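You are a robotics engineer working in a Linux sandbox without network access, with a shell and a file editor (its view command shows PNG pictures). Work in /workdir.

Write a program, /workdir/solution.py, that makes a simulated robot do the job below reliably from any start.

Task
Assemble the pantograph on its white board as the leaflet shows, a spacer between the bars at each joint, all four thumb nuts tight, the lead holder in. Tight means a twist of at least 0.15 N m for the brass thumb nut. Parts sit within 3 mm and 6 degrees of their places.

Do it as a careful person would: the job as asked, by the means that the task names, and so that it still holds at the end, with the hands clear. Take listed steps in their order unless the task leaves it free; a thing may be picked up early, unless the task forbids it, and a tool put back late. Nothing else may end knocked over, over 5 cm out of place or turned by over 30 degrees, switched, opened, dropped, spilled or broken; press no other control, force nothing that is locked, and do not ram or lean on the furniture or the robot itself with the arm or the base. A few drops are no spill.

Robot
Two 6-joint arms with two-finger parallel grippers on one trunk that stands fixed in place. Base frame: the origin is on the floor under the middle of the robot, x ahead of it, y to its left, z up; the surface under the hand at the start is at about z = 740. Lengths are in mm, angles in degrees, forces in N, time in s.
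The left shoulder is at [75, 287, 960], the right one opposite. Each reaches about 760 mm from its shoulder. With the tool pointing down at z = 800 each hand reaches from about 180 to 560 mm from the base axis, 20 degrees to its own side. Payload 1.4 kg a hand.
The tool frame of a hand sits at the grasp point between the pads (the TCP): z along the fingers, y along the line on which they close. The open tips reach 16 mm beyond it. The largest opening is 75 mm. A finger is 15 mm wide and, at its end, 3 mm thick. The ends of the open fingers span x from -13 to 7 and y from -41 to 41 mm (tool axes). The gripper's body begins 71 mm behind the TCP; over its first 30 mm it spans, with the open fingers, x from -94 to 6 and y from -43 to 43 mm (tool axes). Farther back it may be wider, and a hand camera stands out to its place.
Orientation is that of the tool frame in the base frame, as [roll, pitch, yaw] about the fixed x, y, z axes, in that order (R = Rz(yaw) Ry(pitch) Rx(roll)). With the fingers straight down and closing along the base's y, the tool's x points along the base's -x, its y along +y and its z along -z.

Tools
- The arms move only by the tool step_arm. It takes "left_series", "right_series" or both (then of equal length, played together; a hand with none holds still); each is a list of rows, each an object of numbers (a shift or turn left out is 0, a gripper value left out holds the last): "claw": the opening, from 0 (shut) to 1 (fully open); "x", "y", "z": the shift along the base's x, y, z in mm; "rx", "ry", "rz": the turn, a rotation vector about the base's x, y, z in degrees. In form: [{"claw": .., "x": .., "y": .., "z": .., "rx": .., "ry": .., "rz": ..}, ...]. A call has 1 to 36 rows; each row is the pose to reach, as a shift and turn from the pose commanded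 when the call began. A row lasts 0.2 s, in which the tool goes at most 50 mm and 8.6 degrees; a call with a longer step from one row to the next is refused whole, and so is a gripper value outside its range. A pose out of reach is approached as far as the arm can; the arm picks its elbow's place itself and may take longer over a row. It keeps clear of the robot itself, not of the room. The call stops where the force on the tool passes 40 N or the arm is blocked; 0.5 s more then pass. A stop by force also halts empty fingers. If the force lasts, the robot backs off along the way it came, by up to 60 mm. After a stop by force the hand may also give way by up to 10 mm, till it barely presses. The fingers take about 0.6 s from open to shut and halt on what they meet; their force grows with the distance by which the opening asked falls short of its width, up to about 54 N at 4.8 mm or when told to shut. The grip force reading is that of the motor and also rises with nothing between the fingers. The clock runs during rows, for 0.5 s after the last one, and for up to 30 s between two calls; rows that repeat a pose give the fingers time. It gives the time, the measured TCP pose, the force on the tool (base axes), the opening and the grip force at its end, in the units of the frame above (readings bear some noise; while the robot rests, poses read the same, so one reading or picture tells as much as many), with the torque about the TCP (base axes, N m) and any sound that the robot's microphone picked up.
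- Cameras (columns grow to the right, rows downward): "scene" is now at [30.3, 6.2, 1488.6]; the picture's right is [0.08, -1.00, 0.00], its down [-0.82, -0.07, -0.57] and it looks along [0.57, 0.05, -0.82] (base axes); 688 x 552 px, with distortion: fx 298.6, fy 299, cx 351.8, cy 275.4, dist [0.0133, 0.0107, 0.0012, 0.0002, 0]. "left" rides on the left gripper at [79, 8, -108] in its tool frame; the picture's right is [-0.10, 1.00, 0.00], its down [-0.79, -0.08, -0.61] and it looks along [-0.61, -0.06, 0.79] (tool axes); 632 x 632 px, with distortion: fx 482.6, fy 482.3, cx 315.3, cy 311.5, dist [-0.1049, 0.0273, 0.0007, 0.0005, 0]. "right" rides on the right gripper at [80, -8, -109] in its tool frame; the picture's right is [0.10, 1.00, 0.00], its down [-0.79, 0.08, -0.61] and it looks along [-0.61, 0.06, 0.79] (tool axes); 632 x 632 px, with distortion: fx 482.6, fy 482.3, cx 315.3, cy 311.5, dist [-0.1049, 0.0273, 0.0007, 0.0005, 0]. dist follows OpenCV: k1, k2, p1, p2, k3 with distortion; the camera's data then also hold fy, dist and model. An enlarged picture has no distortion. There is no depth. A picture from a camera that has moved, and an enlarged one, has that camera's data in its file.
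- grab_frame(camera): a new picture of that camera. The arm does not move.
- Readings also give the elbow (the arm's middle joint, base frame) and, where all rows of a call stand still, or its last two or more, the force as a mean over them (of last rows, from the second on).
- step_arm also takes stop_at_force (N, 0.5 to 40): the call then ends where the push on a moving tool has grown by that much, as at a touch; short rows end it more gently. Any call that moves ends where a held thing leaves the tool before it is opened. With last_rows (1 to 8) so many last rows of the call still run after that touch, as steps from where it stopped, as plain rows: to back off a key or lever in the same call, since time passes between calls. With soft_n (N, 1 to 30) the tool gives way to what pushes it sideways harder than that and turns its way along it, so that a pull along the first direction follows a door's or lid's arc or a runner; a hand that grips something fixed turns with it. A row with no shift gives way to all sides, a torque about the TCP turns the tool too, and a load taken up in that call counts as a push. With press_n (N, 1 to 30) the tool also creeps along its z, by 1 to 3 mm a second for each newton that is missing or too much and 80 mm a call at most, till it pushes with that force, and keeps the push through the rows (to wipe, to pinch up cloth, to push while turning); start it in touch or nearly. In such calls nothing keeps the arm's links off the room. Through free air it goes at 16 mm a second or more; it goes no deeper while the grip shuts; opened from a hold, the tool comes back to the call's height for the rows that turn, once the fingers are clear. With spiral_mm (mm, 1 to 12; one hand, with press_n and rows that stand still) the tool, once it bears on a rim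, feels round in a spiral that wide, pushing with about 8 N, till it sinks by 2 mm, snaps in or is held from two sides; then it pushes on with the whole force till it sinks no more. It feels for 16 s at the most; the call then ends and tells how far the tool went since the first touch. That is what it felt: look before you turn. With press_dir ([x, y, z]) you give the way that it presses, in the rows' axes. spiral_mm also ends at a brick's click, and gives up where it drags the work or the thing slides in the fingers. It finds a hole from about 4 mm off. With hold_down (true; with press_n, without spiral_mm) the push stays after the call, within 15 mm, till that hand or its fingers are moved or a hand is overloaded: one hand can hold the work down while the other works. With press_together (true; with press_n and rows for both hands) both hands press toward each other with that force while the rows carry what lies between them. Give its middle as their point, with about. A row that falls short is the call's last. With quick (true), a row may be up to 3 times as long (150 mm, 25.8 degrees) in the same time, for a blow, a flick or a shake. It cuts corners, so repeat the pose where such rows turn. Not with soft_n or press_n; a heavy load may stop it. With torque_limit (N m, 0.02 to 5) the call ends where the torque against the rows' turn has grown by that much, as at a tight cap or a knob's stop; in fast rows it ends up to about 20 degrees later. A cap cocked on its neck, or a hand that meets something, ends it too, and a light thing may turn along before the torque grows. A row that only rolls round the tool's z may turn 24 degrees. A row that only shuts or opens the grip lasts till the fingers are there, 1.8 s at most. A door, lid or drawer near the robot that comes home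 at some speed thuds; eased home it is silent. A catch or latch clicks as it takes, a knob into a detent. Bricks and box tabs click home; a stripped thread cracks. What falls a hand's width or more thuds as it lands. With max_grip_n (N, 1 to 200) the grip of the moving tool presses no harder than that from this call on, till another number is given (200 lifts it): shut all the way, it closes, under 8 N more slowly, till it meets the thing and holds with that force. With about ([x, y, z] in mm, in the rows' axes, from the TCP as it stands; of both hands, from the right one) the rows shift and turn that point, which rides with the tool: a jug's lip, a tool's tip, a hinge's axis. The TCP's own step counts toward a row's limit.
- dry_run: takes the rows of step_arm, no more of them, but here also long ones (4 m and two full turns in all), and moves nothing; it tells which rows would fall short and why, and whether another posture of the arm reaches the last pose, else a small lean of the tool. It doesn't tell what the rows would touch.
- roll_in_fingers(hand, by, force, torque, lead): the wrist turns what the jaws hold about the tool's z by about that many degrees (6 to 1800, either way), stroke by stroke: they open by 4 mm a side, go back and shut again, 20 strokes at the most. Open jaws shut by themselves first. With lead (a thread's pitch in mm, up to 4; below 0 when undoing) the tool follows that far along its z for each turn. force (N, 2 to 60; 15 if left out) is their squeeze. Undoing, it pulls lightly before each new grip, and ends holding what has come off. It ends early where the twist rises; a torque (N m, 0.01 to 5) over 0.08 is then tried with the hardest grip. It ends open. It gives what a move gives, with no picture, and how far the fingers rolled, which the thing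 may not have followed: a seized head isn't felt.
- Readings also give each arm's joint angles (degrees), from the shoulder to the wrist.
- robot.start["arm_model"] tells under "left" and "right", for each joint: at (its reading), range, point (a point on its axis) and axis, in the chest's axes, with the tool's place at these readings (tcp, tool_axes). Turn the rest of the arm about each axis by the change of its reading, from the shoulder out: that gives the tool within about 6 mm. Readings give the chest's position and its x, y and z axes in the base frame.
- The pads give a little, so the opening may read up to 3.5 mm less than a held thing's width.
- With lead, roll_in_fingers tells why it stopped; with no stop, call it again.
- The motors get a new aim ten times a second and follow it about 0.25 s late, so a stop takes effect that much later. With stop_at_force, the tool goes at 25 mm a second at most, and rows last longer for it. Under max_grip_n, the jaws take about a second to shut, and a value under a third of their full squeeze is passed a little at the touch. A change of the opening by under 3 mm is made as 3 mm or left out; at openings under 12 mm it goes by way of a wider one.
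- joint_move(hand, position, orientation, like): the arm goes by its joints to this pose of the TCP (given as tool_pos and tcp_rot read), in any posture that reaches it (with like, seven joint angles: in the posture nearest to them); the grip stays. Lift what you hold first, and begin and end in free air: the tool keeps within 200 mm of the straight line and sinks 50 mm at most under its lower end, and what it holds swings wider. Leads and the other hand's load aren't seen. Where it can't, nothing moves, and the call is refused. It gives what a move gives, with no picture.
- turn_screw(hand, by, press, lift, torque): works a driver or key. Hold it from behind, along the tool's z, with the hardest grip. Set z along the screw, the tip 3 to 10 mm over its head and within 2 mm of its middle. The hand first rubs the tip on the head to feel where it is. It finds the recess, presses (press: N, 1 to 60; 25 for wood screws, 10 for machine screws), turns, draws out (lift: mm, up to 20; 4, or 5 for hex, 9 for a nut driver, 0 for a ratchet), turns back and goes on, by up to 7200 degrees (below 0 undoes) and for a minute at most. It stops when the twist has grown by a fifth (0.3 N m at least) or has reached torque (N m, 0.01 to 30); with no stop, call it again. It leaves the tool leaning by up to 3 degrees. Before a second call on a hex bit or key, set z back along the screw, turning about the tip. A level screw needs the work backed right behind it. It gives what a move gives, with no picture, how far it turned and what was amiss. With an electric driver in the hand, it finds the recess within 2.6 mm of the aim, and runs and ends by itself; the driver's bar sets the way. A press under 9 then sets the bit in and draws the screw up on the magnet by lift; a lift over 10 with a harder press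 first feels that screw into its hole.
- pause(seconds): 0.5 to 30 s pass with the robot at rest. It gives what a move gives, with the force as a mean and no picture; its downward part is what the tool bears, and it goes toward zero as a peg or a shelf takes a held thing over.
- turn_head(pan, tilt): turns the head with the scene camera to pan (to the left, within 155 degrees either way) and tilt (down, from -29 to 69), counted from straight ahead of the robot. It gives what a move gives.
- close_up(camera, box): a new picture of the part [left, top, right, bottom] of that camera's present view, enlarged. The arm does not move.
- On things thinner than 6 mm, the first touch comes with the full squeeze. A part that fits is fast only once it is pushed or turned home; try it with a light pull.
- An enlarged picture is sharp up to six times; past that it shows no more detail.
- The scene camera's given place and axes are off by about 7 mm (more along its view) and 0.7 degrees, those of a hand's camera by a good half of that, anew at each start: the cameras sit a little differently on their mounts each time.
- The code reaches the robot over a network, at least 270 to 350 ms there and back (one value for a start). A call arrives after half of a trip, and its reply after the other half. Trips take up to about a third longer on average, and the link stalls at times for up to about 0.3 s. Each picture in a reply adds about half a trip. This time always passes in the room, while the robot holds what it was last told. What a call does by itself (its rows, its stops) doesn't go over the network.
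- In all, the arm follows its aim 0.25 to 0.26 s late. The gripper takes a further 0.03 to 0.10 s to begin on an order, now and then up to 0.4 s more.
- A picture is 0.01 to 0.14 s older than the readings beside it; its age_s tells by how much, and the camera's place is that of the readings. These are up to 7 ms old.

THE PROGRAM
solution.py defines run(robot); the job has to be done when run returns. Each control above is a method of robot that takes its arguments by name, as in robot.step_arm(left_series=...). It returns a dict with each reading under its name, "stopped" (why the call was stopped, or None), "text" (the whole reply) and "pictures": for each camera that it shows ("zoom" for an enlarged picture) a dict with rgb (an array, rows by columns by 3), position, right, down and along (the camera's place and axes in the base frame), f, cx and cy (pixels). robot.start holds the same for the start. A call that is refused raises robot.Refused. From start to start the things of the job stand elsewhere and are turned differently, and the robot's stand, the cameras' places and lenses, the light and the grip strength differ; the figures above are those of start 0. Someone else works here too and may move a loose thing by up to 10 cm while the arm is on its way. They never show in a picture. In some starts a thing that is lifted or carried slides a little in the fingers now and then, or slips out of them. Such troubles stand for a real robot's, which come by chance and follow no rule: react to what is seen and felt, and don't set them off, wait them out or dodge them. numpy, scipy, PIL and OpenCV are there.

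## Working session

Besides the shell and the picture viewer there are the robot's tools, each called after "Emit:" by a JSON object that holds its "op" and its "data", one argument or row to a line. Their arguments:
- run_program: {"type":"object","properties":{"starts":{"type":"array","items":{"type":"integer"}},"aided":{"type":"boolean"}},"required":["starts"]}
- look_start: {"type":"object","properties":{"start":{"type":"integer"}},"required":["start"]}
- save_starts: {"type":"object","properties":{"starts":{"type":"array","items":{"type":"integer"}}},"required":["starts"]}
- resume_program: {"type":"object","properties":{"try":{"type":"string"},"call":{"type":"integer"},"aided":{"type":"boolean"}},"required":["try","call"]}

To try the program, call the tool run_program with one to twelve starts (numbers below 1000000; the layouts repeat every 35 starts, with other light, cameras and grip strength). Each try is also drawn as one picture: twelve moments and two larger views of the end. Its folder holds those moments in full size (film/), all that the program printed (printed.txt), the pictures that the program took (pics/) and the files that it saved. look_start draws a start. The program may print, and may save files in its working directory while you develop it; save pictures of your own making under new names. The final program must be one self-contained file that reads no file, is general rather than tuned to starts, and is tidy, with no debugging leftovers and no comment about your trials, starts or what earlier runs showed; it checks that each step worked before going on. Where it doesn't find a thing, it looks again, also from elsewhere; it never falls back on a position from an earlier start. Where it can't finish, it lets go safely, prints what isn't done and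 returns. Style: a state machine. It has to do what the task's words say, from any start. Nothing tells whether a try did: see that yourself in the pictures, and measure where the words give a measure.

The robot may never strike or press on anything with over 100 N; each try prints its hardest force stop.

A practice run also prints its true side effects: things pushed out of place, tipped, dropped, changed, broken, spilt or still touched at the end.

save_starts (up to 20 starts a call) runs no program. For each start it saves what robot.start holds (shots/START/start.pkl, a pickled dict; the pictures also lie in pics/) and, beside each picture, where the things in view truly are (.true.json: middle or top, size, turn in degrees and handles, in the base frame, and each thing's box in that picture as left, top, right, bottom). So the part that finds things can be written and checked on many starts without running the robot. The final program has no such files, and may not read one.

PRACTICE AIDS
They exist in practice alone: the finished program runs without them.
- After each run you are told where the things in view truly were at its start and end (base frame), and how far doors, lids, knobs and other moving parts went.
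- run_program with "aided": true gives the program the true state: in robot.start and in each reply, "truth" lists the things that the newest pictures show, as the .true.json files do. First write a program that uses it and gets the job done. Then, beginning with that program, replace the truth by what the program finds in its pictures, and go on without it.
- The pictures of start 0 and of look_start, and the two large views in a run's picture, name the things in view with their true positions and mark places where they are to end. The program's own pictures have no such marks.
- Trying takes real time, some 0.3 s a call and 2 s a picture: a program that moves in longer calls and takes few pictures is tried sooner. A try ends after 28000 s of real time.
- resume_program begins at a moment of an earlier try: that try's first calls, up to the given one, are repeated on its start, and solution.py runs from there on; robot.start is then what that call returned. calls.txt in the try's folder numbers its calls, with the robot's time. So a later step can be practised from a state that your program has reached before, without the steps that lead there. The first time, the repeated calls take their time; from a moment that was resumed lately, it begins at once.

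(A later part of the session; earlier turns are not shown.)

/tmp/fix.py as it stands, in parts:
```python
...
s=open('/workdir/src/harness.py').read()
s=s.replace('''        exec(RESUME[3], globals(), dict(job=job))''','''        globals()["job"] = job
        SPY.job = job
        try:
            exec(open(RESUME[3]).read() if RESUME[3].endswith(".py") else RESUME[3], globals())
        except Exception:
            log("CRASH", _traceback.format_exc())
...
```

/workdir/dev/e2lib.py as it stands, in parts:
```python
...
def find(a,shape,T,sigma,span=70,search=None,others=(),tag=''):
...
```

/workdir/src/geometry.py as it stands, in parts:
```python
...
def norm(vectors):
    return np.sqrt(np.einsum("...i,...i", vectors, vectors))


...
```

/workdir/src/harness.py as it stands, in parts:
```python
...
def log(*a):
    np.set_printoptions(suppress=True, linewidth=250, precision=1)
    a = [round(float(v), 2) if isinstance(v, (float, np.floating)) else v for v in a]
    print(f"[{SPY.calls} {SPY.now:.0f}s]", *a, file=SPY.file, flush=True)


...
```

View /tmp/m.png

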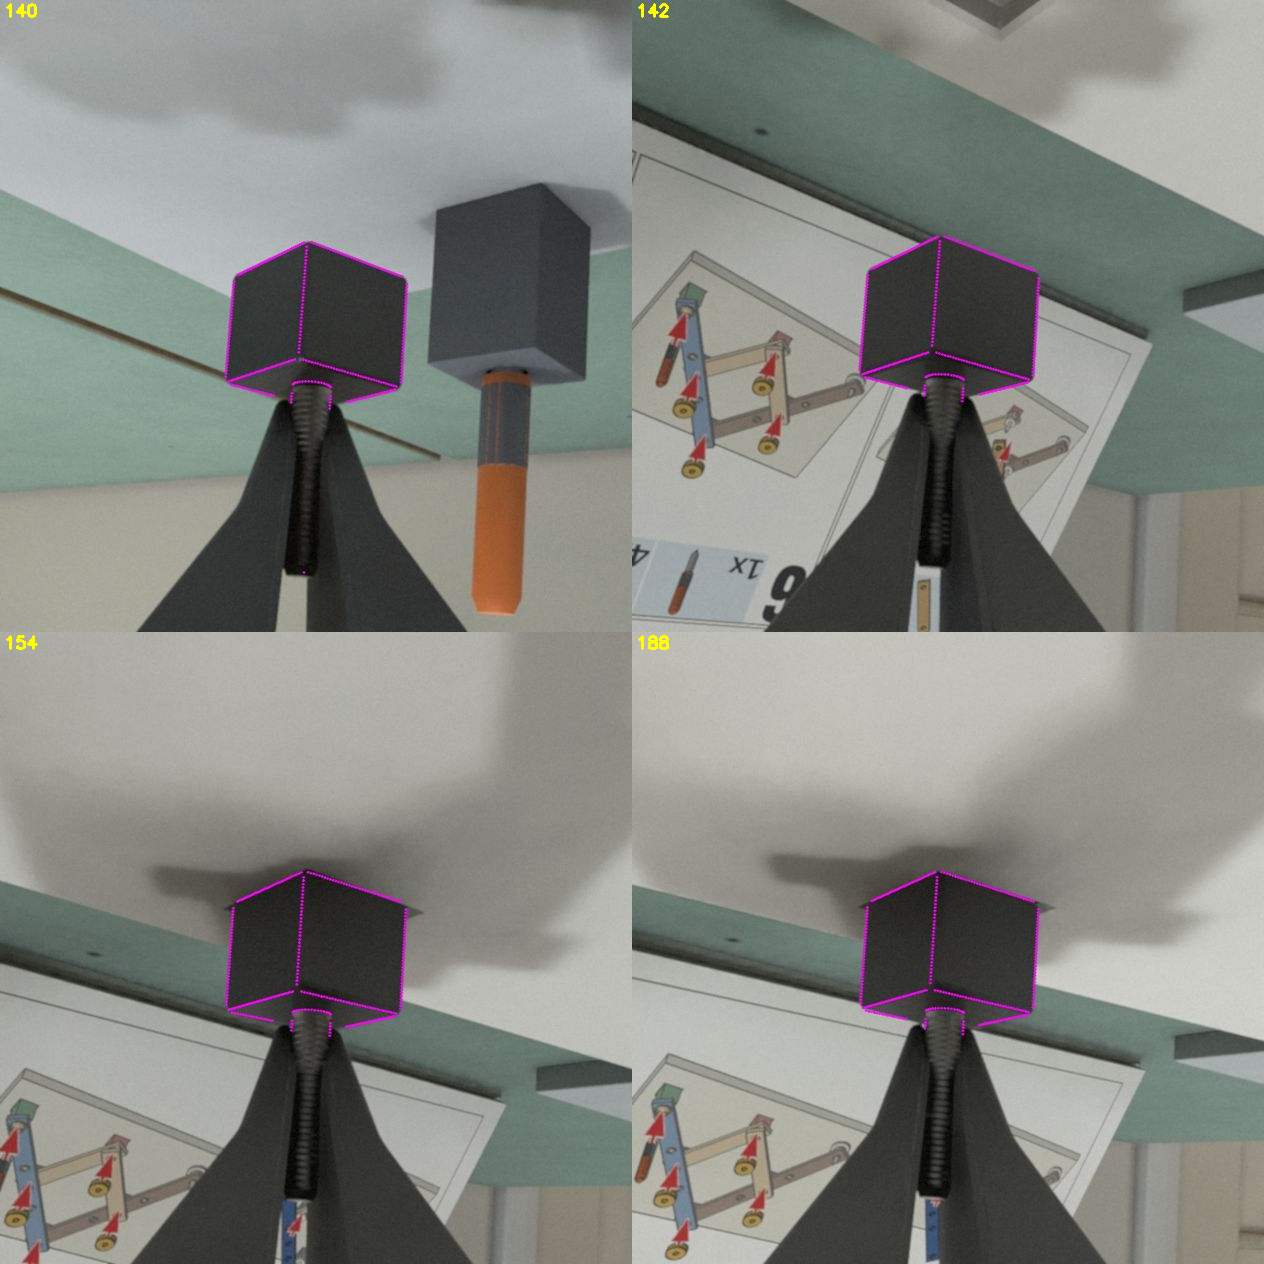

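```bash
cd /workdir; cat > src/st_wide.py <<'EOF'
import re,glob,sys
import numpy as np
vec=lambda s:np.array(s.split(),float)
for d in sorted(glob.glob(f'/workdir/runs/{sys.argv[1]}_*')):
    ss=[]
    for l in open(d+'/log.txt'):
        m=re.match(r"\[(\d+) \d+s\]     search (\S+) (\S+) \[(.*?)\]",l)
        if m: ss.append((m[1],float(m[3]),vec(m[4]))); continue
        m=re.match(r"\[(\d+) \d+s\] (load|loose|mounted|board) ?(.*?) \[(.*?)\] (\S+) (\d+) ?(.*)",l)
        if m and ss:
            v=vec(m[4]); wide=len(ss)>1 and not np.allclose(v,ss[0][2])
            big=np.linalg.norm(v[:3])>{'load':3,'loose':7,'mounted':2.5,'board':6}[m[2]]
            if wide or big or float(m[5])<0.55: print(d[-2:],m[1],m[2],m[3],'WIDE' if wide else '',[s[1] for s in ss],v,m[6],m[7][m[7].find('tilt'):])
        ss=[]
EOF
python3 src/st_wide.py 027 | cut -c1-200; grep -h "merit" runs/027*/log.txt | cut -d']' -f2 | awk '{k=$2" "$3" "$(NF-1); v=$NF; if(!(k in lo)||v<lo[k])lo[k]=v; n[k]++} END{for(k in lo)print k,n[k],lo[k]}' | sort
```

```text
70 74 load green pencil socket WIDE [0.29, 0.37, 0.85] [-0.9 -0.2 -0.3  5.5  0.3  9.4] 314 tilt 1 yaw -80.0 d [5.6 0.3 0.3] mytilt 1.0
70 131 load black pivot WIDE [0.72, 0.94] [-1.1 -0.1 -0.  -0.1  1.6 -0. ] 141 tilt 90 yaw 173.0 d [5.  3.1 0.7] mytilt 91.7
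70 538 load long blue bar WIDE [0.74, 0.97] [-1.3  0.1  0.4  0.4  1.5 -0.7] 656 tilt 1 yaw 111.0 d [ 0.7 -1.1  1.1] mytilt 1.6
70 653 mounted thumb nut  [0.95] [-0.4  2.5  0.6 -0.1  0.  -0. ] 299 tilt 0 yaw -85.0 d [-0.5  3.   1.1] mytilt 0.2
70 721 mounted thumb nut  [0.94] [-0.6  2.7  1.2 -0.2 -0.2  0. ] 297 tilt 0 yaw -86.0 d [-83.   72.7   1.7] mytilt 0.3
74 110 mounted red tracer pivot  [0.5, 0.59] [-0.4  1.   0.3  0.   0.2 -0. ] 349 tilt 0 yaw -89.0 d [-0.3  0.5  0.8] mytilt 0.2
74 190 mounted black pivot  [0.49, 0.49] [-0.7  0.6  0.   0.1  0.1 -0.1] 344 tilt 0 yaw -179.0 d [-0.7  0.7  0.5] mytilt 0.2
74 287 load spacer  [0.99] [-2.8 -0.2 -1.4 -0.   0.1  0. ] 167 tilt 0 yaw -90.0 d [-0.7  1.1  0.1] mytilt 0.2
74 714 mounted thumb nut  [0.94] [ 0.2  2.9  0.9 -0.3 -0.1 -0. ] 298 tilt 0 yaw -82.0 d [-91.   62.1   1.4] mytilt 0.3
76 151 mounted black pivot  [0.78] [-2.3  1.5  0.5 -0.5  0.1 -0.1] 350 tilt 0 yaw 89.0 d [-2.2  1.6  1. ] mytilt 0.5
76 294 load spacer WIDE [0.73, 0.98] [-0.1  0.2 -0.2  2.1  0.5 -1.4] 180 tilt 2 yaw -90.0 d [1.5 1.9 1. ] mytilt 2.4
76 694 mounted thumb nut  [0.95] [ 1.1 -2.1  1.5  0.1 -0.2 -0. ] 296 tilt 0 yaw -64.0 d [-179.9    0.3    2. ] mytilt 0.2
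78 277 load spacer WIDE [0.5, 0.95] [-0.2 -0.6 -0.2 -5.8  0.6  3.1] 167 tilt 7 yaw -91.0 d [-0.5  1.8  0.9] mytilt 6.5
78 410 load long blue bar WIDE [0.53, 0.98] [ 5.3 -0.   2.   1.2  0.4 -0.8] 899 tilt 0 yaw 1.0 d [5.9 1.6 1.6] mytilt 1.3
78 532 mounted thumb nut  [0.95] [ 0.5  2.9  1.2 -0.2 -0.2 -0. ] 298 tilt 0 yaw -124.0 d [0.4 1.8 1.7] mytilt 0.3
79 130 load black pivot WIDE [0.59, 0.84] [ 0.4  0.2 -0.9 -1.9  3.  -2.4] 321 tilt 0 yaw -89.0 d [0.4 0.3 1.1] mytilt 3.0
79 192 mounted black pivot WIDE [0.72, 0.96] [0.1 0.7 3.5 0.  0.2 0.2] 136 tilt 0 yaw 0.0 d [0.2 0.6 4. ] mytilt 0.2
79 231 mounted black pivot WIDE [0.71, 0.96] [-0.9  1.8  3.2  0.   0.4  0.3] 138 tilt 0 yaw 180.0 d [-0.8  1.8  3.7] mytilt 0.4
79 699 mounted thumb nut  [0.93] [-0.1  2.6  1.2 -0.2 -0.1  0. ] 298 tilt 0 yaw -90.0 d [126.9 283.6  36.7] mytilt 0.3
79 708 load thumb nut WIDE [0.37, 0.93] [ 3.3  0.   3.5 -0.2 -0.3  0.1] 225 tilt 1 yaw -87.0 d [1.4 0.6 2.2] mytilt 0.8
83 142 load black pivot WIDE [0.51, 0.83] [-2.8  0.3  3.  -0.5 -2.4 -1.6] 269 tilt 0 yaw -28.0 d [ 1.3 -2.  -3.1] mytilt 2.3
83 185 load black pivot WIDE [0.7, 0.94] [ 0.1 -0.1  1.3  2.1  2.  -1.5] 68 tilt 65 yaw 102.0 d [1.4 4.8 3.1] mytilt 64.2
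83 566 mounted thumb nut  [0.93] [-0.5  2.4  1.2 -0.1 -0.1 -0. ] 299 tilt 0 yaw -60.0 d [-1.5  2.4  1.7] mytilt 0.2
83 640 mounted thumb nut  [0.92] [-0.6  2.8  1.3 -0.3 -0.3 -0. ] 298 tilt 0 yaw -60.0 d [-90.7  63.8   1.8] mytilt 0.4
84 190 load black pivot WIDE [0.28, 0.35, 0.39] [ 9.7 -1.9 -2.8  0.6 -4.3 -0.9] 266 tilt 92 yaw -73.0 d [-9.1 -2.6 -2.9] mytilt 86.3
84 208 load black pivot  [0.43, 0.49, 0.39] [-0.  -0.2 -0.2 -0.1  0.2  0.1] 244 tilt 91 yaw -74.0 d [-0.4 -2.4  1.8] mytilt 90.3
84 411 load spacer WIDE [0.56, 0.96] [-0.5  0.3  0.9  3.7  0.4 -2. ] 166 tilt 4 yaw -86.0 d [-0.4  3.   1.4] mytilt 4.5
84 588 mounted thumb nut  [0.9] [-0.2  3.   1.3 -0.  -0.4  0. ] 297 tilt 0 yaw -84.0 d [-0.3  2.   1.8] mytilt 0.4
85 143 load black pivot WIDE [0.54, 0.74] [-0.6  0.3  1.4  1.   1.9  0.2] 314 tilt 0 yaw 93.0 d [-1.   1.5 -1. ] mytilt 2.2
86 168 loose black pivot WIDE [0.45, 0.77] [  7.8  -4.7 -10.4   0.5   0.7  -0. ] 359 tilt 67 yaw -69.0 d [ 1.1 -0.7 -1. ] mytilt 66.8
86 421 load long blue bar WIDE [0.64, 0.91] [-0.2 -0.2  1.2 -0.6  0.2 -1.1] 434 tilt 0 yaw -111.0 d [ 0.9  2.7 -0.6] mytilt 0.5
88 157 load black pivot WIDE [0.37, 0.75] [-3.1 -0.7  0.9 -1.6 -2.1 -2.4] 325 tilt 91 yaw 150.0 d [ 4.3  3.9 -0.2] mytilt 89.7
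88 296 mounted spacer  [0.9] [ 0.1  2.4  0.8 -0.1  0.  -0. ] 203 tilt 0 yaw -107.0 d [-1.1  2.6  0.8] mytilt 0.1
88 680 mounted thumb nut  [0.94] [-2.   2.   1.   0.1 -0.2  0. ] 298 tilt 0 yaw -80.0 d [-90.  -60.8   1.5] mytilt 0.2
97 140 load black pivot WIDE [0.61, 0.79] [-0.3 -0.2 -1.7  1.6  0.1  1.9] 307 tilt 0 yaw -167.0 d [ 2.2 -0.3 -0.3] mytilt 0.1
97 154 load black pivot WIDE [0.56, 0.75] [-0.2  0.2 -0.4 -0.3  2.6 -1.3] 307 tilt 1 yaw -86.0 d [ 3.   2.  -0.8] mytilt 2.6
97 166 load black pivot  [0.53, 0.68] [-0.1  0.   0.1 -0.   0.   0. ] 305 tilt 3 yaw -87.0 d [ 2.1  2.  -0.9] mytilt 0.3
97 316 loose black pivot  [0.87] [ 1.8 -7.8 -0.2 -0.  -0.  -1.1] 378 tilt 90 yaw -64.0 d [-1.4 -1.6 -0.2] mytilt 90.0
97 345 load black pivot WIDE [0.63, 0.96] [-4.8  0.1  4.5 -0.4  0.2  0.5] 125 tilt 89 yaw -101.0 d [ 1.3  7.  -0.9] mytilt 90.2
97 378 load black pivot WIDE [0.58, 0.81] [ 1.   0.2  0.4  0.5 -2.5  0.5] 275 tilt 0 yaw 97.0 d [-0.1  2.2 -1.1] mytilt 2.5
black pivot False 2 0.79
black pivot True 38 0.79
green pencil True 29 0.75
lead holder False 36 0.68
long blue False 28 0.96
long brown False 14 0.85
red tracer True 14 0.82
short pale False 42 1.0
spacer False False 62 0.34
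thumb nut False 130 0.81
```

```bash
cd /workdir; wc -l src/*.py; cat src/order.txt; cat src/kinds.py
```

```text
   205 src/arm.py
    12 src/build.py
   196 src/camera.py
   177 src/geometry.py
   152 src/harness.py
   358 src/job.py
   205 src/kinds.py
    41 src/lib.py
    13 src/ovs.py
    94 src/parts.py
   129 src/planner.py
   302 src/scene.py
   167 src/shapes.py
   123 src/sight.py
    31 src/st_elbow.py
    30 src/st_insert.py
    18 src/st_nut.py
    14 src/st_wide.py
    17 src/t_board.py
    18 src/t_far.py
    25 src/t_hard.py
    54 src/t_job.py
    18 src/t_load.py
    13 src/t_mount.py
    63 src/t_plan.py
    22 src/t_scenes.py
    27 src/t_survey.py
    16 src/t_view.py
  2540 total
geometry.py shapes.py camera.py parts.py kinds.py scene.py arm.py planner.py sight.py job.py
# ---------------------------------------------------------------- the gripper and the kinds of parts

FINGER_NEAR, FINGER_FAR, FINGER_TIP, FULL_OPENING = 5.5, -4.5, 16.0, 75.0
FINGER_SLICES = ((FINGER_TIP, FINGER_FAR, 2.6), (-10.3, -27.0, 7.3), (-35.0, -52.0, 16.5), (-54.0, -96.0, 26.0))
PITCHES = (-32, -24, -12, 0, 10, 20, 28, 35, 40, 44, 48, 52)
ROUND, SQUARE, ANY_LEAN = range(0, 360, 20), range(0, 360, 90), (0, -90, 90)
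PLAY, NUT_WIDTH, PADS = 12.0, 25.0, 11 * EZ


@functools.lru_cache
def finger_solids(gap):
    """Both fingers, slice by slice from their tips, and the body that they ride on."""
    shape = Shape()
    for slices, side in itertools.product(zip(FINGER_SLICES, FINGER_SLICES[1:]), (1, -1)):
        shape.hull([[x, side * (gap / 2 + y), z] for z, far, thick in slices for x in (FINGER_NEAR, far) for y in (0, thick)])
    half = max(gap / 2 + 27, 46)
    return shape.block([-97, -half, -92], [7, half, -54])


@functools.lru_cache
def gripper_points(gap):
    """Points on the wrist, on the body with the camera, and on the fingertips, each with the reach it stands for."""
    solids = finger_solids(gap).solids
    wrist = Shape().block([-96, -30, -150], [-14, 30, -92]).block([-125, -50, -275], [0, 50, -145])
    camera = Shape().block([0, -14, -127], [80, 14, -111])
    camera.hull([[x, y, z] for x, z in ((70, -115), (88, -101), (102, -119), (84, -133)) for y in (-21, 21)])
    groups = (wrist.solids, 22.0, 15), (solids[2:] + camera.solids, 8.0, 5), (solids[:2], 3.0, 1)
    return [(np.concatenate([solid.skin(spacing) for solid in group]), reach) for group, spacing, reach in groups]


def finger_outline(gap):
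    """The edges of the fingertips as the hand's own camera sees them."""
    shape = Shape()
    for side in (1, -1):
        points = [[FINGER_NEAR, side * (gap / 2 + y), z] for z, y in ((13.7, 3.0), (-10.3, 7.3), (-19.3, 10.7))]
        tip = [[FINGER_NEAR, side * (gap / 2 + y), 15.95] for y in (1.55, 2.05)]
        for a, b in [*zip(points, points[1:]), *[tip] * 8]:
            shape.line(a, b, EX)
    return shape


@dataclass(eq=False)
class Grasp:
    """A way to hold a part: the tool's pose in its frame, and its width between the fingers.

    The fingers may come askew by an angle about the vertical; the part then turns as they shut.
    """
    tool: np.ndarray
    width: float
    cost: float
    skew: float = 0.0

    def at(self, T):
        """The tool's pose to take a part that lies at a pose."""
        return skewed(T @ self.tool, self.skew)


def skewed(tools, angle):
    return twist(pose(p=apply(tools, PADS)), stack(0, 0, 0, 0, 0, angle)) @ tools


def grasps(width, anchor, rolls, leans=(0,), depth=5.0, floor=-np.inf, cost=0.0):
    """Grasps with an anchor point a depth up between the fingertips; from above, these stay over a floor."""
    found = []
    for roll, lean, pitch in itertools.product(rolls, leans, PITCHES):
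        R = tool_rot(roll, lean + pitch)
        T = pose(R, anchor - R @ [0.5, 0, FINGER_TIP - depth])
        lowest = apply(T, stack([FINGER_NEAR, FINGER_FAR], 0, FINGER_TIP))[:, 2].min()
        found.append(Grasp(raised(T, 0.0 if lean else max(0.0, floor - lowest)), width, cost))
    return found


def end_grasps(length, cost):
    """Grasps of a lying block by its foot and its tip."""
    middle, holds = stack(0, 0, length / 2), grasps(length, np.zeros(3), (0, 180), cost=cost)
    return [replace(hold, tool=pose(turn(2, roll) @ turn(0, 90), middle) @ hold.tool) for roll in SQUARE for hold in holds]


def attitudes(yaws, tilts, rolls=(0,)):
    yaw, lean, roll = combinations(yaws, tilts, rolls).T
    return turn(2, yaw) @ turn(1, lean) @ turn(2, roll)


@dataclass(eq=False)
class Kind:
    """A kind of part.

    Its colour is the least and greatest brightness and the redness and blueness, as logarithms against
    the mats' grey, of the block between the two corners. It rests level or leans in the given attitudes,
    and looks the same after each of so many turns about its z.
    """
    name: str
    shape: Shape
    colour: tuple
    corners: tuple
    turns: int
    level: np.ndarray
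    leaning: np.ndarray
    candidates: list = field(repr=False)

    def __post_init__(self):
        self.centre, self.size = np.mean(self.corners, 0), np.ptp(self.corners, axis=0)
        self.core = self.centre + self.size * grid((0.3, 0.1), (0.3, 0.3), (0.3, 0.3))
        self.reach = np.abs(self.shape.skin - self.centre).max(0)
        self.span = 2 * norm(self.shape.skin - self.centre).max()
        self.long = self.size[0] > 100
        self.ends = stack([-1, 1], 0, 0) * max(self.reach[0] - 12, 0)
        leans = np.unique(np.round(tilt(self.level)))
        self.rests = attitudes([0], leans, range(0, 360, 90 if self.turns > 2 else 360))

    def grasps(self):
        """Those candidates in which the gripper touches the part only with its pads."""
        def clear(grasp):
            points = np.concatenate([points for points, _ in gripper_points(grasp.width + 2)[1:]])
            return all(solid.depth(apply(grasp.tool, points)).min() > 0.5 for solid in self.shape.solids)
        return list(filter(clear, self.candidates))

    def likeness(self, rgb, grey):
        """Between 0 and 1: how well each pixel fits its colour."""
        darkest, brightest, red, blue = self.colour
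        level = np.log((rgb + 8.0) / (grey + 8.0))
        tint = np.hypot(level[..., 0] - level[..., 1] - red, level[..., 2] - level[..., 1] - blue)
        shade = level.max(-1) - np.clip(level.max(-1), darkest, brightest)
        return np.exp(-0.5 * (tint / (0.09 + 0.22 * math.hypot(red, blue))) ** 2 - 0.5 * (shade / 0.12) ** 2).astype(np.float32)


def block_kind(name, shape, colour, height, neck):
    level = np.r_[attitudes(range(0, 90, 10), [0]), attitudes(range(0, 360, 10), [90])]
    leaning = attitudes(range(0, 360, 15), (26, 42, 58, 72), (0, 22, 45, 68))
    by_block = grasps(20, stack(0, 0, height - 6), SQUARE, ANY_LEAN, floor=9.0, cost=0.1)
    by_ends = end_grasps(shape.skin[:, 2].max(), cost=1.5)
    return Kind(name, shape, colour, ([-10, -10, 0], [10, 10, height]), 4, level, leaning, by_block + neck + by_ends)


def pivot_kind(name, colour):
    by_stud = grasps(6, stack(0, 0, 31), ROUND, depth=8.0) + grasps(6, stack(0, 0, 40), ROUND, (-90, 90), cost=0.5)
    return block_kind(name, pivot_shape(), colour, 18, by_stud)


def bar_kind(name, colour, half, turns, eyelets):
    places = np.arange(-4, 5) * (half - 22) / 4
    holds = [grasps(22, stack(x, 0, 3), (0, 180), floor=floor, cost=cost + (x / 110) ** 2)
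             for x in places for floor, cost in ((-3.0, 0.0), (0.6, 0.3))]
    level = attitudes(np.arange(0, 360 / turns, 2.5), [0])
    return Kind(name, bar_shape(half, eyelets), colour, ([-half, -11, 4], [half, 11, 6]), turns, level, level[:0], sum(holds, []))


def eyelets(*places):
    return [(x * LINK, 3.3, 5.5) for x in places]


BLACK = pivot_kind("black pivot", (-3.0, -0.7, 0.0, 0.02))
RED = pivot_kind("red tracer pivot", (-1.3, 0.4, 0.95, -0.06))
GREEN = block_kind("green pencil socket", socket_shape(), (-1.5, -0.2, -0.5, -0.35), 28,
                   grasps(14, stack(0, 0, 35), ROUND, floor=29.5, cost=0.1))
BROWN = bar_kind("long brown bar", (-1.4, -0.35, 0.29, -0.2), 121.7, 2, eyelets(-1, -1 / 3, 0, 1 / 3, 1))
BLUE = bar_kind("long blue bar", (-1.0, 0.3, -0.4, 0.45), 121.7, 1, eyelets(-1, -1 / 3, 0, 1 / 3) + [(LINK, 7.3, 9.5)])
PALE = bar_kind("short pale bar", (-0.5, 0.5, 0.2, -0.35), 67.4, 2, eyelets(-0.5, 0.5))
SPACER = Kind("spacer", spacer_shape(), (0.1, 1.0, 0.0, -0.02), ([-10, -10, 2], [10, 10, 4]), 18,
              attitudes([0], [0]), attitudes(range(0, 360, 30), (15, 32, 50, 70)),
              grasps(20, stack(0, 0, 2), ROUND, depth=6.5, floor=-5.0) + grasps(20, stack(0, 0, 2), ROUND, floor=0.4, cost=0.4))
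NUT = Kind("thumb nut", nut_shape(), (-0.8, 0.6, 0.2, -0.74), ([-12, -12, 4], [12, 12, 13]), 18,
           np.r_[attitudes([0], (0, 180)), attitudes(range(0, 360, 15), [90])], attitudes(range(0, 360, 30), (22, 45, 135, 158)),
           grasps(NUT_WIDTH, stack(0, 0, 8.5), ROUND, (0, -90, 90, 180), floor=3.0))
HOLDER = Kind("lead holder", holder_shape(), (-0.9, 0.4, 0.67, -0.6), ([-6, -6, 62], [6, 6, 100]), 18,
              attitudes(range(0, 360, 5), [90]), attitudes(range(0, 360, 6), (72, 82, 98, 108)),
              grasps(12, stack(0, 0, 72), ROUND, ANY_LEAN, cost=0.2) + grasps(12, stack(0, 0, 72), ROUND, depth=9.0))


@dataclass(eq=False)
class Goal:
    """A place on the board. A part engages a depth above its seat and is let go a drop above it, after a press that deep."""
    kind: Kind
    name: str
    seat: np.ndarray
    depth: float
    drop: float = 0.0
    press: float = 2.0


def in_pocket(kind, spot):
    return Goal(kind, f"{kind.name} in the {spot} pocket", flat(*SPOTS[spot], -POCKET_DEPTH), POCKET_DEPTH)


def between(kind, a, b, height):
    ends = np.array([SPOTS[a], SPOTS[b]])
    seat = flat(*ends.mean(0), height, heading(ends[1] - ends[0]))
    return Goal(kind, f"{kind.name} from {a} to {b}", seat, STUD_TIP - height)


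def on_stud(kind, spot, height, drop):
    return Goal(kind, f"{kind.name} on the {spot} joint", flat(*SPOTS[spot], height), STUD_TIP - height, drop)


JOINTS = ("top", "left", "right", "tracer")
STEPS = (
    [in_pocket(GREEN, "pencil"), in_pocket(RED, "tracer"), *(in_pocket(BLACK, spot) for spot in JOINTS[:3])],
    [between(BROWN, "anchor", "top", 12.0), between(PALE, "tracer", "right", 12.0)],
    [on_stud(SPACER, spot, 18.0, 8.0) for spot in JOINTS],
    [between(PALE, "left", "tracer", 22.0), between(BLUE, "top", "pencil", 22.0)],
    [on_stud(NUT, spot, 28.0, 6.0) for spot in JOINTS],
    [Goal(HOLDER, "lead holder in the socket", flat(*SPOTS["pencil"], SLEEVE_TIP - 38), 38.0, press=8.0)])
GOALS = sum(STEPS, [])
KINDS = (BLUE, BROWN, PALE, HOLDER, GREEN, RED, NUT, BLACK, SPACER)
```

```bash
cd /workdir; cat src/job.py
```

```text
# ---------------------------------------------------------------- the job

RUNNING_TORQUE, TIGHT_TORQUE = 0.18, 0.28
BRISK, SLOW = 1.7, 0.25


class State(Enum):
    SURVEY = auto()
    CALIBRATE = auto()
    CHOOSE = auto()
    SEEK = auto()
    FETCH = auto()
    CARRY = auto()
    LAY_DOWN = auto()
    INSERT = auto()
    CHECK = auto()
    REACH_NUT = auto()
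    RUN_DOWN = auto()
    TIGHTEN = auto()
    RECOVER = auto()
    FINISH = auto()
    DONE = auto()


class Job:
    """The state machine. Each state is the method of its name, which returns the next state."""

    PATIENCE, HOVER = 14, 3.0
    NUDGES = ((0, 0), (0, 0), (1.2, 0), (-1.2, 0), (0, 1), (0, -1), (2.3, 0), (-2.3, 0), (1.2, 1), (-1.2, -1), (1.2, -1), (-1.2, 1))

    def __init__(self, robot):
        self.robot, self.scene, self.arms = robot, Scene(robot), [Arm(robot, hand) for hand in SIDE]
        self.state, self.arm, self.is_calibrated = State.SURVEY, self.arms[0], False
        self.troubles, self.fewest_open = 0, math.inf
        self.route = self.grasp = self.origin = self.destination = self.nut = self.stroke = None

    def run(self):
        while self.state is not State.DONE:
            checkpoint(self)  # DEV
            try:
                self.state = getattr(self, self.state.name.lower())()
            except (Trouble, self.robot.Refused) as trouble:
                print(f"{self.state.name.lower()}: {trouble}")
                log("TROUBLE", self.state.name, trouble)  # DEV
                self.troubles += 1
                self.state = State.RECOVER if self.troubles < self.PATIENCE + 3 else State.DONE
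        for goal in self.open_goals():
            print(f"not done: {goal.name}")

    def open_goals(self):
        done = [part.goal for part in self.scene.parts if part.kind is not NUT or part.tight]
        return [goal for goal in GOALS if goal not in done]

    def use(self, arm):
        """Makes room for an arm, or for the head's view."""
        for other in self.arms:
            if other is not arm:
                other.park(self.scene.skyline())
        self.arm = arm or self.arm

    def clear(self):
        """Lifts the hand in use over everything."""
        self.arm.travel(self.arm.target, self.scene.skyline())

    def let_go(self):
        self.arm.load = None
        self.arm.grip(self.grasp.width + PLAY)

    # The states.

    def survey(self):
        self.use(None)
        if self.scene.board is None:
            self.robot.turn_head(pan=(0, 8, -8)[self.troubles % 3], tilt=(56, 50)[self.troubles % 2])
        self.scene.survey()
        return State.CHOOSE if self.is_calibrated else State.CALIBRATE

    def calibrate(self):
        for arm in self.arms:
            self.use(arm)
            calibrate(self.scene, arm)
        self.use(None)
        if norm(difference(self.scene.find_board(self.scene.overview()), self.scene.board)) > 2:
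            raise Trouble("the board has been moved")
        self.is_calibrated = True
        return State.CHOOSE

    def choose(self):
        """Picks a part for the leaflet's present step, putting off those that are hard to get at.

        Before bars go on, a new survey shows whether the blocks under them are still in their pockets.
        """
        scene, goals = self.scene, self.open_goals()
        if not goals:
            return State.FINISH
        step = next(step for step in STEPS if goals[0] in step)
        if len(goals) < self.fewest_open:
            self.troubles, self.fewest_open = 0, len(goals)
            if step[0].kind.long and all(goal in goals for goal in step):
                return State.SURVEY
        if any(part.goal in goals for part in scene.parts):
            return State.REACH_NUT
        for daring, goal in itertools.product((False, True), [goal for goal in step if goal in goals]):
            routes = [Route(scene, self.arms, part, goal, daring) for part in scene.loose(goal.kind) if part.pose is not None]
            for self.route in sorted(routes, key=lambda route: route.pick(search=False)[0] + route.part.failures):
                if np.isfinite(self.route.pick()[0]):
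                    return State.FETCH
        return State.SEEK

    def seek(self):
        """Looks from the hands at parts that seem out of reach, and over the table for those that the head does not see."""
        scene, kind = self.scene, self.open_goals()[0].kind
        middle, missing = np.mean([T[:3, 3] for T in scene.mats.values()], 0), len(scene.missing())
        for part in scene.loose(kind):
            if part.pose is not None:
                self.look_for(part)
        for y, x in itertools.product((-300, -120, -470, 60, 240, 420), (90, -70)):
            if len(scene.missing()) >= missing and any(part.kind is kind for part in scene.missing()):
                scene.discover([self.look_at(middle + [x, y, 0])], self.arm.hand, kind)
        if len(scene.missing()) >= missing:
            scene.doubted = []
            raise Trouble(f"no {kind.name} is to be found that can be taken to its place")
        return State.CHOOSE

    def look_for(self, part):
        """Finds a part anew from above, round where it was thought to be."""
        view, believed, part.pose = self.look_at(part.centre), part.body, None
        self.scene.discover([view], self.arm.hand, part.kind)
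        self.scene.doubted += [believed] * (part.pose is None)

    def look_at(self, point):
        """A picture of a point from the nearer hand, from a side that changes with each trouble."""
        arm, steps = min(self.arms, key=lambda arm: norm(point - ARM_BASE[arm.hand])), np.arange(20)
        bearing = arm.bearing(point) + 25 * ((self.troubles + 1) % 3 - 1)
        trials = flat(*point, bearing) @ pose(tool_rot(0, 2.0 * steps), stack(-50 - 8 * steps, 0, 130))
        self.use(arm)
        arm.travel(trials[(arm.margin(trials) > 5).argmax()], self.scene.skyline(), FULL_OPENING)
        view = arm.look()
        self.scene.note_grey(arm.hand, view)
        overlay(view, self.scene.bodies())  # DEV
        return view

    def fetch(self):
        """Takes a close look at the part and picks it up, unless it lies otherwise than was thought."""
        scene, route, part = self.scene, self.route, self.route.part
        cost, arm, self.grasp = route.pick()
        log("FETCH", route.goal.name, arm.hand, "cost", cost, "at", part.centre, "lean", 180 - tilt(self.grasp.at(part.pose)), "width", self.grasp.width, "skew", self.grasp.skew, "slack", route.slack, "roll", self.grasp.at(part.pose)[2, 1], "margin", arm.margin(self.grasp.at(part.pose)))  # DEV
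        if np.isinf(cost):
            return State.CHOOSE
        self.use(arm)
        believed, skyline, gap = part.pose, scene.skyline(), self.grasp.width + PLAY
        arm.travel(viewpoint(scene, arm, part, self.grasp.at(believed), skyline, gap), skyline, gap)
        seen = sight_loose(scene, arm, part)
        if seen is None:
            self.look_for(part)
            return self.think_again(part)
        hovering = route.relief.clearance(seen, part.kind.shape.skin)
        part.pose, tool = raised(seen, -hovering * (abs(hovering) < 4)), self.grasp.at(seen)
        has_moved = (norm(difference(part.pose, believed).reshape(2, 3)) > [8, 12]).any()
        if has_moved or not route.allows(arm, self.grasp.at(part.pose), self.grasp.width):
            return self.think_again(part)
        arm.travel(tool, skyline)
        arm.settle(tool, 1.3)
        if route.relief.clearance(self.grasp.at(part.pose), *gripper_points(self.grasp.width)[2]) < 2.0 and part.kind.size[2] < 5:
            arm.lift(-3.0, 10.0)
        self.origin = arm.target
        arm.grip(0.0)
        log("gripped", arm.gap, difference(arm.pose, tool))  # DEV
        if not max(self.grasp.width - 4.5, 1.5) < arm.gap < self.grasp.width + 3.5:
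            part.failures += 1
            self.let_go()
            raise Trouble(f"the fingers missed the {part.kind.name}")
        slip = apply(inv(tool), arm.pose[:3, 3]) * [1, 0, 1]
        arm.load, part.pose = Body(part.kind.shape, pose(p=-slip) @ inv(self.grasp.tool)), None
        self.clear()
        sight_load(arm, part.kind)
        return State.CARRY

    def think_again(self, part):
        part.failures += 1
        if part.pose is None or part.failures % 4 == 0:
            raise Trouble(f"the {part.kind.name} is not where it was")
        return State.CHOOSE

    def carry(self):
        """Takes the part over the place that suits the way it is held, and chooses anew if it has slid on the way."""
        arm = self.arm
        for _ in range(3):
            self.destination, is_goal = self.route.place(arm, self.grasp.width)
            log("CARRY", is_goal, apply(self.destination, self.route.part.kind.centre), "lean", 180 - tilt(self.destination @ inv(arm.load.pose)))  # DEV
            arm.travel(self.destination @ inv(arm.load.pose), self.scene.skyline())
            if not sight_load(arm, self.route.part.kind):
                break
        return State.INSERT if is_goal else State.LAY_DOWN

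    def lay_down(self):
        arm, tool = self.arm, self.destination @ inv(self.arm.load.pose)
        arm.move(raised(tool, arm.target[2, 3] - tool[2, 3]))
        arm.move(raised(tool, 6.0))
        arm.lift(-9.0, 15.0)
        arm.relax()
        self.let_go()
        self.route.part.pose = self.destination
        self.clear()
        return State.FETCH

    def insert(self):
        """Lowers the part onto its seat; where it meets something, it backs off, looks and tries beside."""
        scene, arm, goal, part = self.scene, self.arm, self.route.goal, self.route.part
        place, edge = raised(inv(scene.board) @ self.destination, -goal.drop), goal.depth
        with contextlib.suppress(Dropped):
            for nudge in self.NUDGES:
                edge = self.sink(self.line_up(place, nudge, edge), edge)
                if edge is None:
                    break
                sight_load(arm, goal.kind)
            else:
                part.failures += 1
                raise Trouble(f"the {goal.kind.name} does not go in")
            arm.lift(-goal.press, 15.0)
            log("  pressed", difference(arm.carried.pose, scene.board @ place), status(arm))  # DEV
            arm.relax()
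        self.let_go()
        part.pose, part.goal = raised(scene.board @ goal.seat, goal.drop * (goal.kind is NUT)), goal
        self.clear()
        return State.CHECK

    def line_up(self, place, nudge, edge):
        """Holds the part just above an edge, by what the camera shows. Returns the seat's pose as last seen."""
        arm, goal = self.arm, self.route.goal
        leeway = 2.5 if edge < goal.depth - 3 else np.inf
        for look in range(6):
            seat = sight_board(self.scene, arm) @ place
            wanted = shifted(seat, turn(2, arm.bearing(seat[:3, 3])) @ [*nudge, edge + self.HOVER])
            miss = apply(arm.carried.pose, goal.kind.ends) - apply(wanted, goal.kind.ends)
            log("  line", nudge, edge, miss.round(1).tolist(), difference(arm.carried.pose, wanted)[3:])  # DEV
            if norm(miss[:, :2]).max() < 0.6 + 0.1 * look and np.abs(miss[:, 2]).max() < 1.5:
                break
            change = difference(wanted, arm.carried.pose) * min(1.0, leeway / norm(miss).max()) * (0.85 if look else 1.0)
            arm.approach(displaced(arm.target @ arm.load.pose, change) @ inv(arm.load.pose))
        return seat

    def sink(self, seat, edge):
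        """Lowers the part past an edge in steps. Returns the height at which it meets something, or None."""
        arm, goal, height = self.arm, self.route.goal, edge + self.HOVER
        for lower in np.linspace(edge, goal.drop, math.ceil((edge - goal.drop) / 8) + 1)[1:]:
            arm.lift(lower - height, 15.0)
            if goal.kind.long:
                sight_load(arm, goal.kind)
            reached, height = (apply(arm.carried.pose, goal.kind.ends) - apply(seat, goal.kind.ends))[:, 2].max(), lower
            log("  step", lower, "over", reached - lower, "off", difference(arm.carried.pose, seat), status(arm))  # DEV
            if reached > lower + 3.2:
                arm.lift(reached + self.HOVER - lower)
                return min(reached, goal.depth)
        return None

    def check(self):
        """Makes sure that the part just let go sits in its place."""
        scene, arm, part = self.scene, self.arm, self.route.part
        for attempt in range(2):
            if attempt:
                arm.travel(raised(arm.target, 30), scene.skyline(), FULL_OPENING)
            board = sight_board(scene, arm) if attempt else scene.board
            seen = sight_mounted(scene, arm, part)
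            seen = None if seen is None else scene.board @ inv(board) @ seen
            if seen is not None and part.fits(seen):
                return State.CHOOSE
        part.goal, part.pose = None, seen
        part.failures += 1
        raise Trouble(f"the {part.kind.name} does not sit in its place")

    def reach_nut(self):
        """Brings the open fingers round the nut that is not yet tight."""
        scene, self.nut = self.scene, next(part for part in self.scene.parts if part.kind is NUT and part.goal and not part.tight)
        for _ in range(2):
            arm, self.stroke = plan_strokes(scene, self.arms, self.nut, self.arm)
            log("TIGHTEN", self.nut.goal.name, arm.hand, len(self.stroke), 180 - tilt(self.stroke[0]), arm.margin(self.nut.pose @ self.stroke).min())  # DEV
            middle = self.stroke[len(self.stroke) // 2]
            self.use(arm)
            arm.travel(self.nut.pose @ middle, scene.skyline(), NUT_WIDTH + PLAY)
            sight_board(scene, arm)
            if arm.margin(self.nut.pose @ self.stroke).min() > 3:
                break
        arm.move(self.nut.pose @ middle)
        return State.RUN_DOWN

    def run_down(self):
        """Turns the nut down its stud in long, brisk strokes till it binds."""
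        while not self.twist_nut(0, len(self.stroke), RUNNING_TORQUE, BRISK if self.nut.turned < 4.9 * 360 else 1.0):
            pass
        return State.TIGHTEN

    def tighten(self):
        """Twists the nut in short, slow strokes till it has held the full torque twice running."""
        nut, first, held, begun = self.nut, max(len(self.stroke) // 2 - 4, 0), 0, self.nut.turned
        while held < 2:
            before = nut.turned
            if before > begun + 120:
                return State.RUN_DOWN
            stopped = self.twist_nut(first, first + 9, TIGHT_TORQUE, SLOW)
            held = held + 1 if stopped and (nut.turned - before < 20 or not held) else 0
        self.reach_back(len(self.stroke) // 2, None)
        nut.pose = self.scene.board @ nut.goal.seat
        self.clear()
        seen = sight_mounted(self.scene, self.arm, nut)
        if seen is None or not nut.fits(seen):
            raise Trouble("the nut binds above its seat")
        nut.tight = True
        return State.CHOOSE

    def reach_back(self, index, gap):
        """Lets the nut go, turns the hand round it to a pose of the stroke and goes to an opening there."""
        arm, tools = self.arm, self.nut.pose @ self.stroke
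        at = norm(difference(tools, arm.pose)[:, 3:]).argmin()
        here = pose(arm.pose[:3, :3], tools[at, :3, 3])
        path = np.r_[here[None], tools[np.linspace(at, index, abs(at - index) + 1).round().astype(int)]]
        opened = [here, *eased(path, arm.paces(path) / BRISK), path[-1]]
        arm.play([here, *opened, path[-1]], [None, *[NUT_WIDTH + PLAY - 2] * len(opened), gap], quick=True)

    def twist_nut(self, first, last, torque, haste):
        """Turns the nut through a part of the stroke, bearing down on it. Tells whether that met the torque."""
        arm, nut = self.arm, self.nut
        if nut.turned > 360 * (nut.goal.drop + 3):
            nut.turned -= 360
            raise Trouble("the nut turns without binding")
        self.reach_back(first, 0.0)
        if abs(arm.gap - NUT_WIDTH + 1.5) > 3:
            raise Trouble("the fingers missed the nut")
        start, path = arm.pose, raised(nut.pose, -5.0) @ self.stroke[first:last]
        stopped = arm.play([path[0], *eased(path, arm.paces(path) / haste)], torque_limit=torque, quick=haste > 1)
        nut.turned += (20 - heading((arm.pose @ inv(start))[:3, 0])) % 360 - 20
        nut.pose = raised(self.scene.board @ nut.goal.seat, max(nut.goal.drop - nut.turned / 360, 0.0))
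        log("  stroke", nut.turned, stopped, status(arm), difference(arm.pose, arm.target))  # DEV
        return stopped

    def recover(self):
        """Frees the hand, putting back what it still holds, and then looks at the scene anew."""
        arm = self.arm
        if arm.load and arm.gap > 1.5:
            self.clear()
            arm.travel(self.origin, self.scene.skyline())
            arm.move(self.origin, 40.0)
        if arm.load:
            self.let_go()
        elif arm.gap < NUT_WIDTH + 3 and not arm.parked:
            arm.relax()
            arm.grip(arm.gap + PLAY)
        return State.SURVEY if self.troubles < self.PATIENCE else State.FINISH

    def finish(self):
        self.use(None)
        return State.DONE


def run(robot):
    robot = spy(robot)  # DEV
    return resume(robot).run()  # DEV
    Job(robot).run()
```

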